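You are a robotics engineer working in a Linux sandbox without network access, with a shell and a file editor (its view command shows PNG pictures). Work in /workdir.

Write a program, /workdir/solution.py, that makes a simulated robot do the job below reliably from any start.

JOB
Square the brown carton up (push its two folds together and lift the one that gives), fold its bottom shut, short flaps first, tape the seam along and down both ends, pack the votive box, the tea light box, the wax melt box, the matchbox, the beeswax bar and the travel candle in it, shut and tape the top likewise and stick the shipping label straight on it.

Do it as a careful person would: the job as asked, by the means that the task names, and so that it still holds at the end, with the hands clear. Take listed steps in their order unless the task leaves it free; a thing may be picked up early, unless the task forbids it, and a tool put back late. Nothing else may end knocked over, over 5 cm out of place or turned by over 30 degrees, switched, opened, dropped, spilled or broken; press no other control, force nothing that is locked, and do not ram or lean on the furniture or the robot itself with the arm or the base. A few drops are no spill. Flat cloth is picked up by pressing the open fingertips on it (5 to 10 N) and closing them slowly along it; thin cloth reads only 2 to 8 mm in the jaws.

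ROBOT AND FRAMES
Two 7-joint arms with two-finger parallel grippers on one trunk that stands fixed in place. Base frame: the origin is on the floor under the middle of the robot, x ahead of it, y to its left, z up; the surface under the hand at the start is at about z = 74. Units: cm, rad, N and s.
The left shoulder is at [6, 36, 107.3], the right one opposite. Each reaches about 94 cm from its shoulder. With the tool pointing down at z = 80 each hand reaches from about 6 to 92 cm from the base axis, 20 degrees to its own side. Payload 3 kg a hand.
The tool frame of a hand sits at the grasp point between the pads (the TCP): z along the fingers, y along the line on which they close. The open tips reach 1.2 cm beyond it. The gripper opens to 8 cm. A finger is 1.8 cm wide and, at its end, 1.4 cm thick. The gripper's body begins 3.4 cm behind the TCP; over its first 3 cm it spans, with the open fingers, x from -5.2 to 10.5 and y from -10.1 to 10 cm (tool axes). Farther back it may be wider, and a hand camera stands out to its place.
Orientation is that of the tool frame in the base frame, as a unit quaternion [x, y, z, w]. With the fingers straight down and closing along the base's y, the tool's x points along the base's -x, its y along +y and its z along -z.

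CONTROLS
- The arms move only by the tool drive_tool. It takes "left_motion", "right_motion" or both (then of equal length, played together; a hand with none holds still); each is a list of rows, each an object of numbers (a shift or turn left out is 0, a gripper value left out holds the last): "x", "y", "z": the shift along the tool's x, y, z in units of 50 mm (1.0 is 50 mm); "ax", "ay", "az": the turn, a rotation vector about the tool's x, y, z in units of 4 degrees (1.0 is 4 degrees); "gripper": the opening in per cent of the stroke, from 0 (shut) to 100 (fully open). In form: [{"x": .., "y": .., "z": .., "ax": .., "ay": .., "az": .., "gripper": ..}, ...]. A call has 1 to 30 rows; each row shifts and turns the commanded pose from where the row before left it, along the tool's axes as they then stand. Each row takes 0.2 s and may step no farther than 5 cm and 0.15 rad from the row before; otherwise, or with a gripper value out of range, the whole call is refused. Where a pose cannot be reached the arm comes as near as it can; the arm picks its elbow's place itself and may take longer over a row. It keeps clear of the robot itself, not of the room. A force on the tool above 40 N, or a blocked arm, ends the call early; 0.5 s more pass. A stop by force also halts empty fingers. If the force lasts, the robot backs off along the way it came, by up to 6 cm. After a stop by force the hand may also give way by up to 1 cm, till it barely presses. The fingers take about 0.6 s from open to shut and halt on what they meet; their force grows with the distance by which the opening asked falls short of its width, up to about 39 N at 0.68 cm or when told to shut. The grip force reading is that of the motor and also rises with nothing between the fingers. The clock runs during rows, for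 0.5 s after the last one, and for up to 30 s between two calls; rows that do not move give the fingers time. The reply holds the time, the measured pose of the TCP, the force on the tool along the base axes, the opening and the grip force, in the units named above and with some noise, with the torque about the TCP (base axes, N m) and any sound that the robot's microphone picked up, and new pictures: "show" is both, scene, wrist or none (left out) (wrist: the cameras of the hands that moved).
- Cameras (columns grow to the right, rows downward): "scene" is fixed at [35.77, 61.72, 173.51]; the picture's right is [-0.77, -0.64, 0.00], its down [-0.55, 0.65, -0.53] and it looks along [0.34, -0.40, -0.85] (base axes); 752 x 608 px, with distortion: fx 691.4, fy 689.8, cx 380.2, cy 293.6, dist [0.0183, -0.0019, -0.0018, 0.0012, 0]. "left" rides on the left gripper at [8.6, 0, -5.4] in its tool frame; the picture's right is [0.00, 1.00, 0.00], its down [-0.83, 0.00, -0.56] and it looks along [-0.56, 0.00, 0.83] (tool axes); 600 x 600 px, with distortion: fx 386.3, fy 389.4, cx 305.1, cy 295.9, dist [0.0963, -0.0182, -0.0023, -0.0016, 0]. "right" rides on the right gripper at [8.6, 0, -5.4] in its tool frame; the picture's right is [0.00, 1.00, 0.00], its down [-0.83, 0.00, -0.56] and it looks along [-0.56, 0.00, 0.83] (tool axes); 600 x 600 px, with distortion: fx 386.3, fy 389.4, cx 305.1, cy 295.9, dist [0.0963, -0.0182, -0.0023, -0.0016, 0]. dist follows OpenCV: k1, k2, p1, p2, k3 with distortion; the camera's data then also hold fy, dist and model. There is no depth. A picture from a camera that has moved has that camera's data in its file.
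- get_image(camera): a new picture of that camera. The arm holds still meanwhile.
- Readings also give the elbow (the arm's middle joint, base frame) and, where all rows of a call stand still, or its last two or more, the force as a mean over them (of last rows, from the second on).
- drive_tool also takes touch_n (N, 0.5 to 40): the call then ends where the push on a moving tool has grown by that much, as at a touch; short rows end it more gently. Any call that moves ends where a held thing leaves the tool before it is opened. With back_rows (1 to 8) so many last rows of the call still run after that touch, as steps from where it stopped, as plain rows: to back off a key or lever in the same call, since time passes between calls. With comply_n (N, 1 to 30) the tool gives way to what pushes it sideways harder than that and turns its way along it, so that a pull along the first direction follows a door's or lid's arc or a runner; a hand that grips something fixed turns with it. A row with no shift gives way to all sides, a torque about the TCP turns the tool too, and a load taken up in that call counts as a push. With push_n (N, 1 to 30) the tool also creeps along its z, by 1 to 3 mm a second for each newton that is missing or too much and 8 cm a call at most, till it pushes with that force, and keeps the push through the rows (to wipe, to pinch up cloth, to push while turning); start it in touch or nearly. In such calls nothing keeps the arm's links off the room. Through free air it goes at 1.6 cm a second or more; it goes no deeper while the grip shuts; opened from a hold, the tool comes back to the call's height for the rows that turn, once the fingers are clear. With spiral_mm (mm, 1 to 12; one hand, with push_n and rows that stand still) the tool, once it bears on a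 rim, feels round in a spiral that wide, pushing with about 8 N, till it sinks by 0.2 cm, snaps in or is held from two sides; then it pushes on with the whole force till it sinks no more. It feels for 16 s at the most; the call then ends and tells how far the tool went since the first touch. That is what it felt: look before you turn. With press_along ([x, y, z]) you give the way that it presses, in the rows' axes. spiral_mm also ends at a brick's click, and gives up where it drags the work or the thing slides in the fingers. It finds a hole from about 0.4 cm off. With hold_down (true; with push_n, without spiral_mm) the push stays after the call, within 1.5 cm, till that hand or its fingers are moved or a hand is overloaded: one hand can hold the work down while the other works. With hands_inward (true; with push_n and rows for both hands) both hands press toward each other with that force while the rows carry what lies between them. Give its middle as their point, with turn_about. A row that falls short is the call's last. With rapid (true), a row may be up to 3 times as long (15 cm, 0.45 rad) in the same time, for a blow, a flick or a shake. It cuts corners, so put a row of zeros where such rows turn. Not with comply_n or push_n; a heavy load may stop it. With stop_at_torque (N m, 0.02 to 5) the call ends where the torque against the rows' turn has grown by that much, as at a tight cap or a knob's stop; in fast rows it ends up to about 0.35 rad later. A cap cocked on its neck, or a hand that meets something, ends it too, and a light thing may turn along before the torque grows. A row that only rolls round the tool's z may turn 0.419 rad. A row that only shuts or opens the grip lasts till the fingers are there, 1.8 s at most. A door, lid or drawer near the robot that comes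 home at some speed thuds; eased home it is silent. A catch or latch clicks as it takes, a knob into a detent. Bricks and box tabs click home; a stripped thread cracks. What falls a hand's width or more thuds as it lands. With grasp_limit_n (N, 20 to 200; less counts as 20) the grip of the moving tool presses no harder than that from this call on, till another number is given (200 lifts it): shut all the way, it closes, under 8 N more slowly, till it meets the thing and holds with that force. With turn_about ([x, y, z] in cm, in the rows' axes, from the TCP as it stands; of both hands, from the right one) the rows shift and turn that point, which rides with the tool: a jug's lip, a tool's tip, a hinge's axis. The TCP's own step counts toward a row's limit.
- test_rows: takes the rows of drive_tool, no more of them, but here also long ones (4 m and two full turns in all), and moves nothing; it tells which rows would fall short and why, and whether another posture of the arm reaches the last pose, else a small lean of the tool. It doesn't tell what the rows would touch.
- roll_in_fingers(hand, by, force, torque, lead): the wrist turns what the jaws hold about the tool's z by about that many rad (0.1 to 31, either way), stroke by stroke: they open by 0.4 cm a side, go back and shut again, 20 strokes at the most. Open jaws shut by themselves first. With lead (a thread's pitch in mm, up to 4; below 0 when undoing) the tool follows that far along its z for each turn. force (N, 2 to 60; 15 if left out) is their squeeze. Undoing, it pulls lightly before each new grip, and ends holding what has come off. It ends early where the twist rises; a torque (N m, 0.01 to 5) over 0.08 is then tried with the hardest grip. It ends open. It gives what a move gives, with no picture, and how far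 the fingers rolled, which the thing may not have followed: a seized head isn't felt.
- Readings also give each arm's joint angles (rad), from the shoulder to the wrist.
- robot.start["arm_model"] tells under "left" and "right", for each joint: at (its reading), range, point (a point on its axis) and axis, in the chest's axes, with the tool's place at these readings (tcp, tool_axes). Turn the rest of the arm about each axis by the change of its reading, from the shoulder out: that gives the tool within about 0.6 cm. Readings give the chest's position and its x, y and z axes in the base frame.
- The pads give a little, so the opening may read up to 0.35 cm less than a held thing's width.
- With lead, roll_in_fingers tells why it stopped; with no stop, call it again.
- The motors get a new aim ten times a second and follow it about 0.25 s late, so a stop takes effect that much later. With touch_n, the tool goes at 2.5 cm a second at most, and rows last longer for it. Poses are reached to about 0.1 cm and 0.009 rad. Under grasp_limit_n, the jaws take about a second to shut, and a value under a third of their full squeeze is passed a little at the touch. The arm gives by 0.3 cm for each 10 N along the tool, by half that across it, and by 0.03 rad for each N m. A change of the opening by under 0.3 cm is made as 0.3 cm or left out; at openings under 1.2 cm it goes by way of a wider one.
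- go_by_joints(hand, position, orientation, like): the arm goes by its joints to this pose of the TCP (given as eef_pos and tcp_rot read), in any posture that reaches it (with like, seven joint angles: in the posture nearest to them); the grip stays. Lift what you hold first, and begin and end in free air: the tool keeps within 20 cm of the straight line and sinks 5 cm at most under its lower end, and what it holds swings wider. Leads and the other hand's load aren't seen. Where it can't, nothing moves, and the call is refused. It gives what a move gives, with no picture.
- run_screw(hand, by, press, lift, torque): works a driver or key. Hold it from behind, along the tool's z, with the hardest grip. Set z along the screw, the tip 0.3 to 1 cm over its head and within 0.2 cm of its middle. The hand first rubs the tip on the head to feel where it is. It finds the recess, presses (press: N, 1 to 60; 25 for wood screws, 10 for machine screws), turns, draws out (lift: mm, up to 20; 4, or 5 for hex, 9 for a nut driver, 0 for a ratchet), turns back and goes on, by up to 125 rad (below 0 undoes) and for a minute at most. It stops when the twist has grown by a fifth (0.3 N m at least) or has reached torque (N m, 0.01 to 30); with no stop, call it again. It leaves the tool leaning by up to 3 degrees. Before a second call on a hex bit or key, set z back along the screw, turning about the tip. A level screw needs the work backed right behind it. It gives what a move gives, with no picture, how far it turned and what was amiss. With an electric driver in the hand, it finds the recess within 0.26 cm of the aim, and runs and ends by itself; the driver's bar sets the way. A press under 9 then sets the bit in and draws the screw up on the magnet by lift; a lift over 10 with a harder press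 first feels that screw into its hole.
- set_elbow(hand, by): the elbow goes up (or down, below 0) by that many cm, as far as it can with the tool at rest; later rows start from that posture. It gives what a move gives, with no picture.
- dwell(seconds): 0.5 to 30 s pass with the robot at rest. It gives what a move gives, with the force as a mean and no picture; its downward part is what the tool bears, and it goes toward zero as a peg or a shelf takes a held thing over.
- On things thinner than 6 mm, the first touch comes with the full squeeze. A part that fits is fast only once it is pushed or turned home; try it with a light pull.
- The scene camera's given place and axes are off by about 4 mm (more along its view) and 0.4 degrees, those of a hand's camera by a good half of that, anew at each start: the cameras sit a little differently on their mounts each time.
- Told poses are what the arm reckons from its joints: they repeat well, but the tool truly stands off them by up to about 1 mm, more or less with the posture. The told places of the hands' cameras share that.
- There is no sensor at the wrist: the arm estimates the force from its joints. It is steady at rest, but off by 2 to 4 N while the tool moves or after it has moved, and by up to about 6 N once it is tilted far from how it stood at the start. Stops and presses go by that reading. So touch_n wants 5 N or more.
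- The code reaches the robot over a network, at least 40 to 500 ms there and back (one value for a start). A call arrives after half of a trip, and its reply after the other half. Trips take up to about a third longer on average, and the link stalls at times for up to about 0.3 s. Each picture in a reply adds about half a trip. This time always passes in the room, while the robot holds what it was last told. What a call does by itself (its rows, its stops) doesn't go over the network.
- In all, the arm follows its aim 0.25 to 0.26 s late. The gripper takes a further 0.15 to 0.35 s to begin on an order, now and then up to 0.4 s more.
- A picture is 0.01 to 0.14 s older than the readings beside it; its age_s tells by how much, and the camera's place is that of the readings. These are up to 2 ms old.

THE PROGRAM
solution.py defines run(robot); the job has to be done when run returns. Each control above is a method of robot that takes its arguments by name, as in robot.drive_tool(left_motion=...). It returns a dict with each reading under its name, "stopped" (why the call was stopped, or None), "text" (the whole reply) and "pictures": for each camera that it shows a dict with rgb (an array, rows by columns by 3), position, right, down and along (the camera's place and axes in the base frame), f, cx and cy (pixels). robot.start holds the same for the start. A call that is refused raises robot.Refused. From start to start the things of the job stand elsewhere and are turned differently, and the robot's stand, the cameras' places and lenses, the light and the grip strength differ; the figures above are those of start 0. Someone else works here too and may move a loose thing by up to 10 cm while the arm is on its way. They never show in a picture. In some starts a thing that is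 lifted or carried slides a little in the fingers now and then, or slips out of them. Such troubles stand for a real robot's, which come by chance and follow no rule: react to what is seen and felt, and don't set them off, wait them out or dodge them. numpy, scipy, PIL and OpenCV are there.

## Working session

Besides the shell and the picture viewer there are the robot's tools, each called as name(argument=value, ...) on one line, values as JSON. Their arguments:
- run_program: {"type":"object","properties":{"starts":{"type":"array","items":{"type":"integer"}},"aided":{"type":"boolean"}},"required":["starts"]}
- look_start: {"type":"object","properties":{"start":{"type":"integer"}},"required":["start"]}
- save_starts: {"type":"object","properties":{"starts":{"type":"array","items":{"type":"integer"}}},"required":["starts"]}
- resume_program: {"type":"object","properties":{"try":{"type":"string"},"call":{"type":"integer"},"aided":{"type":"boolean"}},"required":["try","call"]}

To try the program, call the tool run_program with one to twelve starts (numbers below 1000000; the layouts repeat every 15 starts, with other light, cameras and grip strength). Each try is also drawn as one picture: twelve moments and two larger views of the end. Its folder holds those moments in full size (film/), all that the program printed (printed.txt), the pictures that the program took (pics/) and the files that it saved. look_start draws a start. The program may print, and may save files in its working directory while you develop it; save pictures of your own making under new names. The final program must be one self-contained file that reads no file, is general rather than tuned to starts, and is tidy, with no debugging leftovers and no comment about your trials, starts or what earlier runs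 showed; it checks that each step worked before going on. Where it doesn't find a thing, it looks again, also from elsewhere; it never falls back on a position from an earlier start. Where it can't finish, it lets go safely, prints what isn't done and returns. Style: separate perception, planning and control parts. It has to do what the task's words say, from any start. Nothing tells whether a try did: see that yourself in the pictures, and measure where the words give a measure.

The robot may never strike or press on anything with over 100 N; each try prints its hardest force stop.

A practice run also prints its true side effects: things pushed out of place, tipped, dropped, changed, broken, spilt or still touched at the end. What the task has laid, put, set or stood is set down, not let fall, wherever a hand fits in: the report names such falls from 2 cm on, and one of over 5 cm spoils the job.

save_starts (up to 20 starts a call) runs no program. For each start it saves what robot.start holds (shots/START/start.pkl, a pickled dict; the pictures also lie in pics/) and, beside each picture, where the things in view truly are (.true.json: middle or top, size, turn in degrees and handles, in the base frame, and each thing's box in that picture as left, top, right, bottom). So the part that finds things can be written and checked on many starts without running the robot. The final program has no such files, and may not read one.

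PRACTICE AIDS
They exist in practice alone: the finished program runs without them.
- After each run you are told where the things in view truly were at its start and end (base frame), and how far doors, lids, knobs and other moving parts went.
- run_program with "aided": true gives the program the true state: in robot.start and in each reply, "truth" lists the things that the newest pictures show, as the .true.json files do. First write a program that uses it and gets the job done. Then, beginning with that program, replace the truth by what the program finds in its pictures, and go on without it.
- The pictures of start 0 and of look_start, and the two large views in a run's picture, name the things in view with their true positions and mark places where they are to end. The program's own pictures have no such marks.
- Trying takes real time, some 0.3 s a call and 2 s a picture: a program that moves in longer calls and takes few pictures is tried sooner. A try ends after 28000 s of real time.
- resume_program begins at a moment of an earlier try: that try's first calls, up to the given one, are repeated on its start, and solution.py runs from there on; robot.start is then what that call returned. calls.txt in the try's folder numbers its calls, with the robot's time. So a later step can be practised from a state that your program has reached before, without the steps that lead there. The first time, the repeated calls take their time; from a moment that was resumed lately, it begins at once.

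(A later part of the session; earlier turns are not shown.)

```bash
cd /workdir; cat dev/b_see.py; cat dev/tsee.py
```

```text
from a_core import *  #D


# ======================================================================================================================
# Perception: colour masks from the hand cameras, and silhouettes of the models fitted to them
# ======================================================================================================================

# Range of hue and least saturation, once the table has been balanced to grey.
COLOUR = {TEA: (195, 228, 0.2), VOTIVE: (250, 295, 0.17), WAX: (100, 160, 0.17), MATCHES: (-18, 16, 0.3),
          BEESWAX: (34, 58, 0.55), CANDLE: (34, 58, 0.55), "card": (20, 46, 0.3), "red": (-18, 16, 0.5), "tape": (16, 38, 0.67)}


def reported_pose(reply, hand):
    return Pose(reply[hand + "_eef_pos"], Rotation.from_quat(reply[hand + "_tcp_rot"]).as_matrix())


def grown(mask, pixels):
    """The mask dilated by so many pixels, or eroded where that is below zero."""
    kernel = cv2.getStructuringElement(cv2.MORPH_ELLIPSE, (2 * abs(pixels) + 1,) * 2)
    return (cv2.dilate if pixels > 0 else cv2.erode)(mask.astype(np.uint8), kernel) > 0


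def blobs(mask, least=60):
    """Convex outlines of the mask's connected parts, largest first."""
    contours = cv2.findContours(mask.astype(np.uint8), cv2.RETR_EXTERNAL, cv2.CHAIN_APPROX_SIMPLE)[0]
    return [cv2.convexHull(c) for c in sorted(contours, key=cv2.contourArea, reverse=True) if cv2.contourArea(c) > least]


class View:
    """One picture of a hand camera, undistorted and balanced against the table's colour `white`."""

    def __init__(self, reply, hand, white=None):
        picture = reply["pictures"][hand]
        self.lens = np.array([[picture["f"], 0, picture["cx"]], [0, picture.get("fy", picture["f"]), picture["cy"]], [0, 0, 1]])
        self.camera = Pose(picture["position"], np.column_stack([picture[axis] for axis in ("right", "down", "along")]))
        rgb = cv2.undistort(np.ascontiguousarray(picture["rgb"]), self.lens, np.array(picture.get("dist", [0] * 5), float))
        rgb = cv2.GaussianBlur(rgb.astype(np.float32), (0, 0), 1.0)
        self.shape = rgb.shape[:2]
        self.pixels = np.dstack(np.meshgrid(np.arange(self.shape[1]), np.arange(self.shape[0])))
        self.ground = self.on_level(self.pixels, TABLE)
        frame = np.pad(np.zeros(np.subtract(self.shape, 8), bool), 4, constant_values=True)
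        self.hidden = frame | grown(self.draw([part for h in HANDS for part in self._robot_parts(reply, h, h == hand)]), 7)
        self.white = self._table_colour(rgb) if white is None else white
        hue, self.saturation, self.value = cv2.split(cv2.cvtColor((rgb / self.white).astype(np.float32), cv2.COLOR_RGB2HSV))
        self.hue = (hue + 40) % 360 - 40

    @staticmethod
    def _robot_parts(reply, hand, own):
        pose, boxes = reported_pose(reply, hand), hand_boxes(reply[hand + "_gripper_width"])
        if own:
            return [pose.carry(box(*corners)) for corners in boxes[3:]]
        link = box((-7, -7, -7), (7, 7, 7))
        forearm = np.vstack([pose.at(0, 0, -21) + link, reply[hand + "_elbow"] + link])
        return [pose.carry(box(*corners)) for corners in (*boxes, ((-5, -5, -26), (5, 5, -11)))] + [forearm]

    def _table_colour(self, rgb):
        greyish = rgb.min(axis=2) > 0.7 * rgb.max(axis=2)
        return np.median(rgb[self.over_table(TABLE) & greyish & ~self.hidden], axis=0)

    def project(self, points):
        local = self.camera.local(points)
        depth = np.maximum(local[:, 2], 1.0)
        return local[:, :2] / depth[:, None] * self.lens.diagonal()[:2] + self.lens[:2, 2], depth

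    def on_level(self, pixels, z):
        """Where the rays through the pixels meet a level plane."""
        plane = (np.asarray(pixels, float) - self.lens[:2, 2]) / self.lens.diagonal()[:2]
        rays = plane @ self.camera.R[:, :2].T + self.camera.R[:, 2]
        return self.camera.p + rays * (z - self.camera.p[2]) / np.minimum(rays[..., 2:], -0.02)

    def over_table(self, z):
        """The pixels that show the working part of the table, for things of about that height."""
        x, y = np.moveaxis(self.on_level(self.pixels, z)[..., :2], -1, 0)
        return (self.ground[..., 0] > TABLE_EDGE - 3) & (x < 98) & (y > -62) & (y < 78)

    def fill(self, outlines):
        mask = np.zeros(self.shape, np.uint8)
        for outline in outlines:
            cv2.fillConvexPoly(mask, cv2.convexHull(np.round(outline).astype(np.int32)), 1)
        return mask > 0

    def draw(self, parts):
        return self.fill([self.project(part)[0] for part in parts if self.camera.local(part)[:, 2].max() > 1])

    def colour(self, name):
        low, high, saturation = COLOUR[name]
        return (self.hue > low) & (self.hue < high) & (self.saturation > saturation) & (self.value > 0.06)

    def middle(self, mask, z):
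        return self.on_level(self.pixels[mask].mean(axis=0), z)


class Sighting:
    """The mask of a thing in a view, with each pixel's signed distance from the mask's edge."""

    def __init__(self, view, mask, hidden=False):
        self.view, self.mask, self.hidden = view, mask, view.hidden | hidden
        outside, inside = (cv2.distanceTransform(m.astype(np.uint8), cv2.DIST_L2, 5) for m in (~mask, mask))
        self.field = cv2.GaussianBlur(np.clip(outside - inside + mask - 0.5, -150, 150).astype(np.float32), (0, 0), 1.0)

    def outline(self, parts):
        """Visible points of the parts' silhouette, as weights on their corners."""
        corners = self.view.project(np.vstack(parts))[0]
        weights, first = [], 0
        for part in parts:
            hull = first + cv2.convexHull(corners[first:first + len(part)].astype(np.float32), returnPoints=False).ravel()
            for a, b in zip(hull, np.roll(hull, 1)):
                count = min(int(np.linalg.norm(corners[a] - corners[b]) / 7 + 0.7), 200)
                shares = (np.arange(count) + 0.5) / max(count, 1)
                weights.append(np.zeros((count, len(corners))))
                weights[-1][:, a], weights[-1][:, b] = shares, 1 - shares
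            first += len(part)
        weights = np.vstack(weights)
        unseen = self.hidden | grown(self.view.draw(parts), -2)
        column, row = np.clip(np.round(weights @ corners), 0, np.subtract(self.view.shape[::-1], 1)).astype(int).T
        return weights[~unseen[row, column]]

    def misses(self, parts, outline):
        """How far outside the mask each point of the outline lies, in cm."""
        corners, depth = self.view.project(np.vstack(parts))
        pixels = map_coordinates(self.field, (outline @ corners).T[::-1], output=float, order=1, mode="nearest")
        return pixels * (outline @ depth) / self.view.lens[0, 0]


def fit(model, guess, spread, sightings, scales=(2.5, 1.0, 0.4, 0.15)):
    """The values near `guess` for which the silhouette of model(values) fits best, and the share of it that fits."""
    guess, spread = np.array(guess, float), np.array(spread, float)
    values = guess

    def misses(trial):
        parts = model(trial)
        return np.concatenate([sighting.misses(parts, outline) for sighting, outline in zip(sightings, outlines)])

    def residuals(change):
        miss = misses(guess + change * spread)
        return scale * np.r_[np.sign(miss) * np.sqrt(np.log1p((miss / scale) ** 2)), 1.5 * change]

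    for scale in scales:
        outlines = [sighting.outline(model(values)) for sighting in sightings]
        if sum(map(len, outlines)) < 12:
            return guess, 0.0
        values = guess + spread * least_squares(residuals, (values - guess) / spread, max_nfev=12, ftol=1e-4).x
    return values, float(np.mean(np.abs(misses(values)) < 0.35))


def best_fit(model, guesses, spread, sightings, enough=0.85):
    """Fit from one guess after the other, until one fits well enough."""
    best = guesses[0], 0.0
    for guess in guesses:
        best = max(best, fit(model, guess, spread, sightings), key=lambda result: result[1])
        if best[1] > enough:
            break
    return best


def card_sighting(view):
    """Card and the tape on it. The floor has about the same colour, so outlines against it are left out."""
    mask = grown(grown(view.colour("card"), -1), 3)
    return Sighting(view, grown(mask, -2), view.ground[..., 0] < TABLE_EDGE)


def nearby(values):
    """A guess, and others around it for a thing that may have been moved."""
    offsets = [(0, 0, 0)] + [(7 * cos(a), 7 * sin(a), 0) for a in range(0, 360, 60)] + [(0, 0, -20), (0, 0, 20)]
    return [np.r_[np.add(values[:3], offset), values[3:]] for offset in offsets]


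def find_flat_carton(views):
    """A first guess of the flat carton from the largest patches of plain card."""
    points = []
    for view in views:
        plain = grown(view.colour("card") & ~view.colour("tape") & (view.ground[..., 0] > TABLE_EDGE) & view.over_table(TABLE), -4)
        points += [view.on_level(outline[:, 0], TABLE + 1) for outline in blobs(plain, 5000)]
    if not points:
        return None
    (x, y), (width, height), angle = cv2.minAreaRect(np.vstack(points)[:, :2].astype(np.float32))
    yaw = wrap(angle + (90 if width > height else 0), 180)
    return LyingCarton(*(np.array([x, y]) - (LONG - SHORT) / 2 * heading(yaw + 90)[:2]), yaw, 2)


def fit_lying_carton(views, guess, flat=False):
    sightings = [card_sighting(view) for view in views]
    guesses = nearby(guess.values) + [[*guess.values[:3], skew] for skew in (() if flat else (10, 45, 85, 120))]
    values, quality = best_fit(lambda v: LyingCarton(*v).parts(), guesses, [6, 6, 15, 0.1 if flat else 20], sightings, 0.75)
    return LyingCarton(*values), quality


def fit_standing_carton(views, guess):
    sightings = [card_sighting(view) for view in views]
    values, quality = best_fit(lambda v: StandingCarton(guess.upright, *v).parts(), nearby(guess.values),
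                               [6, 6, 15, 4, 12, 12, 12, 12], sightings, 0.7)
    return StandingCarton(guess.upright, *values), quality


def good_masks(view, name):
    """Patches of a good's colour, with the print and the glare on them filled in."""
    low, high = COLOUR[name][:2]
    strong = grown(grown(view.colour(name), -1), 1) & ~view.hidden
    pale = (view.hue > low - 8) & (view.hue < high + 8) & (view.saturation > 0.1) & (view.saturation < 0.35) & (view.value > 1.15)
    for outline in blobs(grown(grown(strong | pale | (view.saturation < 0.12) & (view.value > 1.55), 2), -2)):
        mask = view.fill([outline])
        if (mask & strong).sum() > 0.15 * mask.sum():
            yield mask


def fit_good(view, name, level=TABLE, hidden=False):
    """Every place in the view where the good fits, as (pose, quality), the best first."""
    shape, found = good_shape(name), []

    def model(values):
        return [Pose.level(*values[:2], level, values[2]).carry(shape)]

    for mask in good_masks(view, name):
        x, y, _ = view.middle(mask, level + SIZE[name][2] / 2)
        if not (48 < x < 100 and -62 < y < 80 and 0.3 < mask.sum() / (view.draw(model([x, y, 0])).sum() + 1) < 2):
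            continue
        sighting = Sighting(view, mask, hidden)
        for yaw in {CANDLE: [0], VOTIVE: [0, 45]}.get(name, [0, 60, 120]):
            values, share = fit(model, [x, y, yaw], [3, 3, 90], [sighting], (1.0, 0.5, 0.25, 0.12))
            drawn = view.draw(model(values)) & ~sighting.hidden
            overlap = (drawn & mask).sum() / ((drawn | mask & ~sighting.hidden).sum() + 1)
            found.append((Pose.level(*values[:2], level, values[2]), overlap * (1 + share) / 2))
    return sorted(found, key=lambda place: -place[1])


def fit_gun(views, guess=None):
    sightings = [Sighting(view, grown(grown(view.colour("red") | view.colour("tape"), 2), -2)) for view in views]
    guesses = [] if guess is None else [[*guess.p[:2], guess.yaw]]
    for view in views:
        reds = [view.middle(view.fill([outline]), GUN_LEVEL + 2) for outline in blobs(view.colour("red") & view.over_table(GUN_LEVEL), 300)[:4]]
        for hub, handle in ((a, b) for a in reds for b in reds if 7 < np.linalg.norm(a - b) < 16):
            yaw = bearing(hub - handle) - 11
            guesses.append([*(hub - rot(Z, yaw) @ GUN_ROLL.mean(axis=0))[:2], yaw])
    if not guesses:
        return None, 0.0

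    def model(values):
        return [Pose.level(*values[:2], GUN_LEVEL, values[2]).carry(part) for part in (GUN_HANDLE, GUN_ROLL)]

    values, quality = best_fit(model, guesses, [5, 5, 20], sightings, 0.75)
    return Pose.level(*values[:2], GUN_LEVEL, values[2]), quality


def fit_label(view):
    """The label, by its outline against the dark feeder."""
    best = None, 0.0
    dark = grown(grown((view.value < 0.55) & (view.saturation < 0.5) & ~view.hidden & view.over_table(LABEL_LEVEL), -3), 3)
    for outline in blobs(grown(grown(dark, 4), -4), 2500)[:3]:
        feeder = view.fill([outline])
        bright = feeder & (view.value > 0.66 * np.percentile(view.value[feeder], 92))
        patches = blobs(grown(grown(grown(bright, -2), 8), -6), 800)
        if not patches:
            continue
        mask = view.fill(patches[:1])
        sighting, middle = Sighting(view, mask, ~grown(feeder, -5)), view.middle(mask, LABEL_LEVEL)
        for yaw in range(-60, 61, 30):
            values, quality = fit(lambda v: [Pose.level(*v[:2], LABEL_LEVEL, v[2]).carry(LABEL)],
                                  [*(middle - 1.2 * heading(yaw))[:2], yaw], [3, 3, 40], [sighting], (1.0, 0.5, 0.25, 0.12))
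            label = Pose.level(*values[:2], LABEL_LEVEL, values[2])
            body = view.draw([label.carry(FEEDER)]) & ~view.hidden
            best = max(best, (label, quality * (body & feeder).sum() / ((body | feeder).sum() + 1)), key=lambda result: result[1])
    return best
import sys,pickle,time
from b_see import *
from layouts import truth
def overlay(view,parts,rgb=None,mask=None):
    im=cv2.cvtColor(np.dstack([(view.hue%360),view.saturation,view.value*150]).astype(np.float32),cv2.COLOR_HSV2BGR).clip(0,255).astype(np.uint8)
    im[view.hidden]//=2
    for m,c in ((mask,(255,0,255)),(view.draw(parts) if parts else None,(0,255,0))):
        if m is not None: cv2.drawContours(im,cv2.findContours(m.astype(np.uint8),cv2.RETR_LIST,cv2.CHAIN_APPROX_NONE)[0],-1,c,1)
    return im
if __name__=='__main__':
  E={}
  for k in range(35):
    s=pickle.load(open(f'../shots/{k}/start.pkl','rb')); T={**truth(k%15),**truth(k)}
    V=[View(s,h) for h in HANDS]; t0=time.time(); o=[]
    g=find_flat_carton(V); c,q=fit_lying_carton(V,g,True); t=T['brown carton']; e=c.hinge+11*c.across-t['centre']
    E.setdefault('carton',[]).append([e[0],e[1],wrap(c.values[2]-t['yaw']-90),q,k])
    gun,q=fit_gun(V[1:]); t=T.get('red tape gun')
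    if t and gun: E.setdefault('gun',[]).append([*(gun.p[:2]-t['centre'][:2])@gun.R[:2,:2],wrap(gun.yaw-t['yaw']),q,k])
    lab,q=fit_label(V[1]); t=T['shipping label']
    if lab and q>0.5: E.setdefault('label',[]).append([*(lab.p[:2]-t['centre'][:2]),wrap(lab.yaw-t['yaw']-90),q,k])
    for n in SIZE:
        f=fit_good(V[0],n); t=T[n]
        if V[0].hidden[V[0].draw([Pose.level(*t['centre'][:2],74,t['yaw']).carry(good_shape(n))])].mean()>0.15: continue
        p,q=f[0] if f else (Pose.level(0,0,0,0),0)
        E.setdefault(n,[]).append([*(p.p[:2]-t['centre'][:2]),0 if n==CANDLE else wrap(p.yaw-t['yaw'],90 if n==VOTIVE else 180),q,k])
  print('time',time.time()-t0)
  for n,a in E.items():
    a=np.array(a); bad=(np.abs(a[:,:3])>[.7,.7,5]).any(1); g=a[~bad]
    print(n,len(a),'mean',g[:,:3].mean(0).round(2),'sd',g[:,:3].std(0).round(2),'q',np.percentile(g[:,3],[0,50]).round(2),'bad',a[bad].round(1).tolist()[:5])
```

```bash
cd /workdir; cat dev/core.py; cat dev/dbg.py; cat dev/layouts.py; cat solution.py
```

```text
import math

import cv2
import numpy as np
from scipy.spatial.transform import Rotation

X, Y, Z = np.eye(3)
LEFT, RIGHT = "left", "right"
TABLE = 74.0
TIP = 1.2


class Failed(Exception):
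    """A step of the job could not be done."""


def unit(v):
    v = np.asarray(v, float)
    return v / np.linalg.norm(v)


def rot(axis, degrees):
    return Rotation.from_rotvec(unit(axis) * math.radians(degrees)).as_matrix()


def sin(degrees):
    return math.sin(math.radians(degrees))


def cos(degrees):
    return math.cos(math.radians(degrees))


def heading(degrees):
    return np.array([cos(degrees), sin(degrees), 0.0])


def bearing(v):
    return math.degrees(math.atan2(v[1], v[0]))


def wrap(degrees, period=360.0):
    return (degrees + period / 2) % period - period / 2


def ramp(value, start, end):
    return float(np.clip((value - start) / (end - start), 0, 1))


def tool_axes(fingers, camera):
    """Tool frame with the fingers along one vector and the camera toward another."""
    z = unit(fingers)
    x = unit(camera - z * (z @ camera))
    return np.column_stack([x, np.cross(z, x), z])


def turn_between(a, b):
    return math.degrees(Rotation.from_matrix(a.T @ b).magnitude())


DOWN = tool_axes(-Z, -X)


class Pose:
    """A place p and an orientation R in the base frame, optionally with a jaw opening."""

    def __init__(self, p, R, jaw=None):
        self.p, self.R, self.jaw = np.asarray(p, float), R, jaw

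    @staticmethod
    def placing(local, point, R, jaw=None):
        """The pose that has orientation R and puts its own point `local` at `point`."""
        return Pose(np.asarray(point, float) - R @ np.asarray(local, float), R, jaw)

    def at(self, *local):
        return self.p + self.R @ np.array(local, float)

    def local(self, point):
        return (np.asarray(point, float) - self.p) @ self.R

    def shifted(self, by):
        return Pose(self.p + by, self.R, self.jaw)

    def turned(self, axis, degrees, about):
        Q = rot(axis, degrees)
        return Pose(about + Q @ (self.p - about), Q @ self.R, self.jaw)

    def opened(self, jaw):
        return Pose(self.p, self.R, jaw)

    def __mul__(self, other):
        return Pose(self.p + self.R @ other.p, self.R @ other.R, other.jaw)

    def inverse(self):
        return Pose(-self.p @ self.R, self.R.T)


def between(a, b, share):
    spin = Rotation.from_matrix(a.R.T @ b.R).as_rotvec()
    return Pose(a.p + (b.p - a.p) * share, a.R @ Rotation.from_rotvec(spin * share).as_matrix(), b.jaw)


class Stopped(Failed):
    """A move ended early."""


class Arms:
    """Pose-level control of both hands on top of drive_tool."""

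    def __init__(self, robot):
        self.robot, self.reply, self.sounds = robot, robot.start, []
        self.aim = {hand: self.pose(hand) for hand in (LEFT, RIGHT)}

    def call(self, control, **arguments):
        """Call a control of the robot and note what the microphone picked up."""
        reply = getattr(self.robot, control)(**arguments)
        for line in reply["text"].splitlines():
            if line.startswith("heard:"):
                self.sounds += line[len("heard:"):].replace(",", " ").split()
        return reply

    def pose(self, hand):
        return Pose(self.reply[hand + "_eef_pos"], Rotation.from_quat(self.reply[hand + "_tcp_rot"]).as_matrix())

    def force(self, hand):
        return np.array(self.reply[hand + "_force"], float)

    def torque(self, hand):
        return np.array(self.reply[hand + "_torque"], float)

    def jaw(self, hand):
        return self.reply[hand + "_gripper_width"]

    def joints(self, hand):
        return np.array(self.reply[hand + "_joint angles"], float)

    def forget_aim(self, hand):
        self.aim[hand] = self.pose(hand)

    def _rows(self, hand, poses):
        rows, last = [], self.aim[hand]
        for pose in poses:
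            shift = last.local(pose.p) / 5
            spin = Rotation.from_matrix(last.R.T @ pose.R).as_rotvec() / math.radians(4)
            row = dict(zip(("x", "y", "z", "ax", "ay", "az"), map(float, np.r_[shift, spin])))
            if pose.jaw is not None:
                row["gripper"] = float(np.clip(pose.jaw * 12.5, 0, 100))
            rows.append(row)
            last = pose
        return rows

    def _fill(self, ways, step, turn):
        """Subdivide the hands' waypoints alike, so that no row is longer than asked."""
        count = max(map(len, ways.values()))
        filled, last = {hand: [] for hand in ways}, dict(self.aim)
        for k in range(count):
            goal = {hand: way[min(k, len(way) - 1)] for hand, way in ways.items()}
            rows = max(math.ceil(max(np.linalg.norm(goal[h].p - last[h].p) / step,
                                     turn_between(last[h].R, goal[h].R) / turn, 1) - 1e-6) for h in ways)
            for hand in ways:
                filled[hand] += [between(last[hand], goal[hand], (i + 1) / rows) for i in range(rows)]
            last = goal
        return filled

    def follow(self, ways, step=4.0, turn=7.5, **options):
        """Drive each hand through its waypoints; gives why it stopped early, or None."""
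        ways = self._fill(ways, step, turn)
        for first in range(0, len(next(iter(ways.values()))), 30):
            part = {hand: way[first:first + 30] for hand, way in ways.items()}
            self.reply = self.call("drive_tool", **{h + "_motion": self._rows(h, w) for h, w in part.items()}, **options)
            short = [line for line in self.reply["text"].splitlines() if "out of reach" in line]
            why = self.reply["stopped"] or (short[0] if short else None)
            for hand, way in part.items():
                self.aim[hand] = Pose(way[-1].p, way[-1].R)
                if why or "push_n" in options:
                    self.forget_aim(hand)
            if why:
                return why
        return None

    def drive(self, ways, **options):
        """As follow, where a stop is a failure."""
        why = self.follow(ways, **options)
        if why:
            raise Stopped(why)

    def move(self, hand, *poses, **options):
        self.drive({hand: list(poses)}, **options)

    def shift(self, hand, by, **options):
        self.move(hand, self.aim[hand].shifted(by), **options)

    def press(self, hand, poses, force, toward, **options):
        """Follow the poses while pushing in a base-frame direction."""
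        along = [float(v) for v in self.aim[hand].R.T @ unit(toward)]
        self.move(hand, *poses, push_n=force, press_along=along, **options)

    def settle(self, goals, tolerance=0.12):
        """In free air: take out what the hands still miss of their goals."""
        for hand in goals:
            self.forget_aim(hand)
        off = {h: [g] for h, g in goals.items()
               if np.linalg.norm(g.p - self.aim[h].p) > tolerance or turn_between(g.R, self.aim[h].R) > 0.6}
        if off:
            self.drive(off)
        for hand, goal in goals.items():
            if np.linalg.norm(goal.p - self.pose(hand).p) > 0.6 or turn_between(goal.R, self.pose(hand).R) > 3:
                self.forget_aim(hand)
                raise Stopped(f"the {hand} hand does not reach {np.round(goal.p)}")

    def travel(self, ways, **options):
        """A move through free air that ends exactly at its goals."""
        self.drive(ways, **options)
        self.settle({hand: way[-1] for hand, way in ways.items()})

    def set_jaw(self, hand, width, **options):
        self.follow({hand: [self.aim[hand].opened(width)]}, **options)

    def rest(self, seconds=0.5):
        self.reply = self.call("dwell", seconds=seconds)

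    def picture(self, camera):
        self.shot = self.call("get_image", camera=camera)
        return self.shot["pictures"][camera]


SHOULDER = {LEFT: np.array([6.0, 36.0, 107.3]), RIGHT: np.array([6.0, -36.0, 107.3])}


def spare_reach(hand, pose):
    """How much farther the arm could stretch at this pose."""
    along = pose.R[:, 2]
    wrist = pose.p - 21.0 * along - SHOULDER[hand]
    return 71.2 - math.hypot(np.linalg.norm(np.cross(wrist, along)) - 8.8, wrist @ along)


def lean(R):
    """Split a tool frame into the swing of its fingers from straight down (a rotation vector) and the camera's heading."""
    axis = np.cross(-Z, R[:, 2])
    swing = axis * math.atan2(np.linalg.norm(axis), -R[2, 2]) / max(np.linalg.norm(axis), 1e-9)
    return swing, bearing(Rotation.from_rotvec(-swing).apply(R[:, 0]))


def wrist_roll(hand, pose):
    """About how far the last joint stands from the middle of its range, in degrees; it ends at 164."""
    middle = 135 if hand == LEFT else -135
    return wrap(lean(pose.R)[1] - bearing(pose.p - SHOULDER[hand]) - middle)


def swing_over(hand, start, goal):
    """Waypoints from one pose to another that turn the hand the way its last joint allows."""
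    (swing0, camera0), (swing1, camera1) = lean(start.R), lean(goal.R)
    turn = (wrist_roll(hand, goal) + bearing(goal.p - SHOULDER[hand])
            - wrist_roll(hand, start) - bearing(start.p - SHOULDER[hand]))
    count = int(max(abs(turn), math.degrees(np.linalg.norm(swing1 - swing0))) / 22.4) + 1
    shares = np.arange(1, count + 1) / count
    return [Pose(start.p + (goal.p - start.p) * s,
                 Rotation.from_rotvec(swing0 + (swing1 - swing0) * s).as_matrix() @ tool_axes(-Z, heading(camera0 + turn * s)),
                 goal.jaw) for s in shares]
from core import *
import traceback
QUIET=set()
def things(r):
    T=r.get('truth',[]); return {t['name']:t for t in (T['things'] if isinstance(T,dict) else T)}
def rep(a,tag=''):
    o=[f"[{tag}]"]
    for h in (LEFT,RIGHT):
        P=a.pose(h); F=a.force(h); p=P.p
        o.append(f"{h[0].upper()} {p[0]:.1f},{p[1]:.1f},{p[2]:.1f} e{np.linalg.norm(p-a.aim[h].p):.1f}/{turn_between(P.R,a.aim[h].R):.0f} F{F[0]:.0f},{F[1]:.0f},{F[2]:.0f} w{a.jaw(h):.1f}")
    print(' '.join(o),[l[:90] for l in a.reply['text'].split('\n') if not l.startswith(('left','right','chest','clock','stops so far','taken'))] or '')
def ang(a,tag='',cams=('scene',),r=True):
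    if r: rep(a,tag)
    seen={}
    for c in cams: a.picture(c); seen.update(things(a.shot))
    o=[]
    for n,t in seen.items():
        if 'now' in t:
            if ('wall' in n and 'back' not in n) or ('flap' in n and abs(t['now'])>2.5 and not QUIET & {n.split()[3]}):
                o.append(''.join(w[0] if w not in('back','bottom') else w[:2] for w in n.split()[2:])+f"={t['now']:.0f}")
        elif n=='brown carton': o.append(f"C{t['centre']} y{t['yaw']:.0f} t{t['tilt']}")
    print('   ',' '.join(sorted(o))); return seen
def snap(a,cam,name):
    pic=a.picture(cam); cv2.imwrite(name+'.png',pic['rgb'][...,::-1]); return pic
def guarded(f):
    def run(robot):
        a=Arms(robot)
        try: f(a)
        except Failed as e:
            print('FAILED',str(e)[:160],[f'{t.name}:{t.lineno}' for t in traceback.extract_tb(e.__traceback__)][1:-1]); ang(a,'fail')
    return run
def true_box(a,seen=None):
    "standing carton: Pose on the table under the middle, x = long axis (toward +y), and skew"
    if seen is None:
        a.picture('scene'); seen=things(a.shot)
    c=seen['brown carton']; t=np.array(seen['brown carton inside']['top']); yaw=wrap(c['yaw']-90,180)+90
    w=[s['now'] for n,s in seen.items() if n.endswith(('left wall','right wall'))]
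    th=w[0] if w else 180-seen['brown carton back wall']['now']
    return Pose([t[0],t[1],TABLE],rot(Z,yaw)),th
def said(r): return ' | '.join(l[:330] for l in r['text'].split('\n') if not l.startswith(('left_','right_','chest','clock','stops so far','taken')) and 'joints allow' not in l)
def test(a,ways,tag=''):
    r=a.robot.test_rows(**{h+'_motion':a._rows(h,w) for h,w in a._fill(ways,12,25).items()}); print('T',tag,said(r))
def true_all(a,cams=('scene',)):
    seen={}
    for c in cams: a.picture(c); seen.update(things(a.shot))
    return seen
def wall_angle(seen):
    w=[s['now'] for n,s in seen.items() if n.endswith(('left wall','right wall'))]
    return w[0] if w else 180-seen['brown carton back wall']['now']
def true_lying(a,seen=None):
    seen=seen or true_all(a); c=seen['brown carton']; axis=heading(c['yaw']+90)
    return np.array([*c['centre'][:2],74.35])-11*np.cross(Z,axis),axis,wall_angle(seen)
def true_rim(a,z,seen=None):
    "standing carton: rim pose, e1 away from robot"
    seen=seen or true_all(a); c=seen['brown carton']; th=wall_angle(seen)
    e1=heading(wrap(c['yaw'],180)); f=np.array([*c['centre'][:2],z]); e2=np.cross(Z,e1)
    t=[np.array([*s['centre'][:2],z]) for n,s in seen.items() if n.endswith('wall')][0]; n=np.sign((t-f)@e2)
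    return Pose(f+n*e2*(0.2+8*sin(th))+heading(c['yaw'])*8*cos(th),rot(Z,bearing(e1))),th
def jt(a): print('   q',*[h[0]+str(np.round(np.degrees(a.joints(h))).astype(int).tolist()) for h in (LEFT,RIGHT)])
def inspect(arms,top,tag=''):
    e1,e2=top.R[:,0],top.R[:,1]
    for n,P in (('near',Pose(top.at(-15,0,8),tool_axes(-Z,-e1))),('far',Pose(top.at(15.5,0,7),tool_axes(-Z,e1)))):
        arms.follow({LEFT:swing_over(LEFT,arms.aim[LEFT],Pose([*(P.p[:2]-[2,0]),max(P.p[2],101)],P.R))+[P]}); snap(arms,'left',n+tag)
        arms.shift(LEFT,8*Z-3*e1)
import json,glob,numpy as np,cv2,math
def truth(k):
    T={}
    for f in glob.glob(f'/workdir/shots/{k}/**/*.true.json',recursive=True):
        d=json.load(open(f)); 
        for t in (d['things'] if isinstance(d,dict) else d): T[t['name']]=t
    return T
if __name__=='__main__':
    S=2.6; tiles=[]
    col={'votive':(160,40,140),'tea':(200,110,20),'wax':(40,150,40),'matchbox':(30,30,220),'beeswax':(0,220,240),'travel':(60,160,200),'red':(0,90,255),'label':(60,60,60),'shipping':(255,255,255),'leaflet':(230,230,230)}
    for k in range(15):
        im=np.full((int(75*S),int(135*S),3),170,np.uint8); P=lambda x,y:(int((78-y)*S),int((120-x)*S))
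        for y in range(-50,80,10): cv2.line(im,P(45,y),P(120,y),(150,150,150) if y else (90,90,90),1)
        for x in range(50,120,10): cv2.line(im,P(x,-57),P(x,78),(150,150,150),1)
        T=truth(k)
        def box(c,yaw,u0,u1,v0,v1,color,th=-1):
            a=math.radians(yaw); u=np.array([math.cos(a),math.sin(a)]); v=np.array([-u[1],u[0]])
            cv2.drawContours(im,[np.array([P(*(np.array(c[:2])+u*p+v*q)) for p,q in((u0,v0),(u1,v0),(u1,v1),(u0,v1))])],0,color,th)
        c=T['brown carton']; box(c['centre'],c['yaw'],-11,27,-13.1,13.1,(90,130,170),1)
        for n,t in T.items():
            w=n.split()[0]
            if w=='red':
                box(t['centre'],t['yaw'],-15.3,-2.3,-2.8,-0.6,col[w]); box(t['centre'],t['yaw'],-1.5,9.1,-4.4,6.2,col[w]); box(t['centre'],t['yaw'],9,15.3,-6.2,-2,col[w])
            elif w in col and 'size' in t: s=t['size']; box(t['centre'],t['yaw'],-s[0]/2,s[0]/2,-s[1]/2,s[1]/2,col[w])
        cv2.putText(im,str(k),(3,14),0,0.5,(0,0,0),1); tiles.append(im)
    tiles.append(np.zeros_like(im))
    cv2.imwrite('/workdir/dev/m.png',np.vstack([np.hstack(tiles[i:i+4]) for i in range(0,16,4)]))
import sys
sys.path.insert(0,'/workdir/dev')
from steps import *
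@guarded
def run(arms):
    top,th=true_rim(arms,84.55)
    grasp=take_gun(arms,Pose([73.9,-19.1,76.9],rot(Z,10)))
    tape_seam(arms,top)
    return_gun(arms,grasp,top)
    take_label(arms,Pose([77.5,-34,81.5],rot(Z,0)))
    stick_label(arms,top)
    arms.move(RIGHT,*swing_over(RIGHT,arms.aim[RIGHT],Pose([52,-25,104],DOWN)))
    arms.move(LEFT,arms.aim[LEFT].shifted(5*Z),step=1)
    arms.move(LEFT,*swing_over(LEFT,arms.aim[LEFT],Pose(top.at(-3,0,18),DOWN))); snap(arms,'left','top')
    inspect(arms,top)
```

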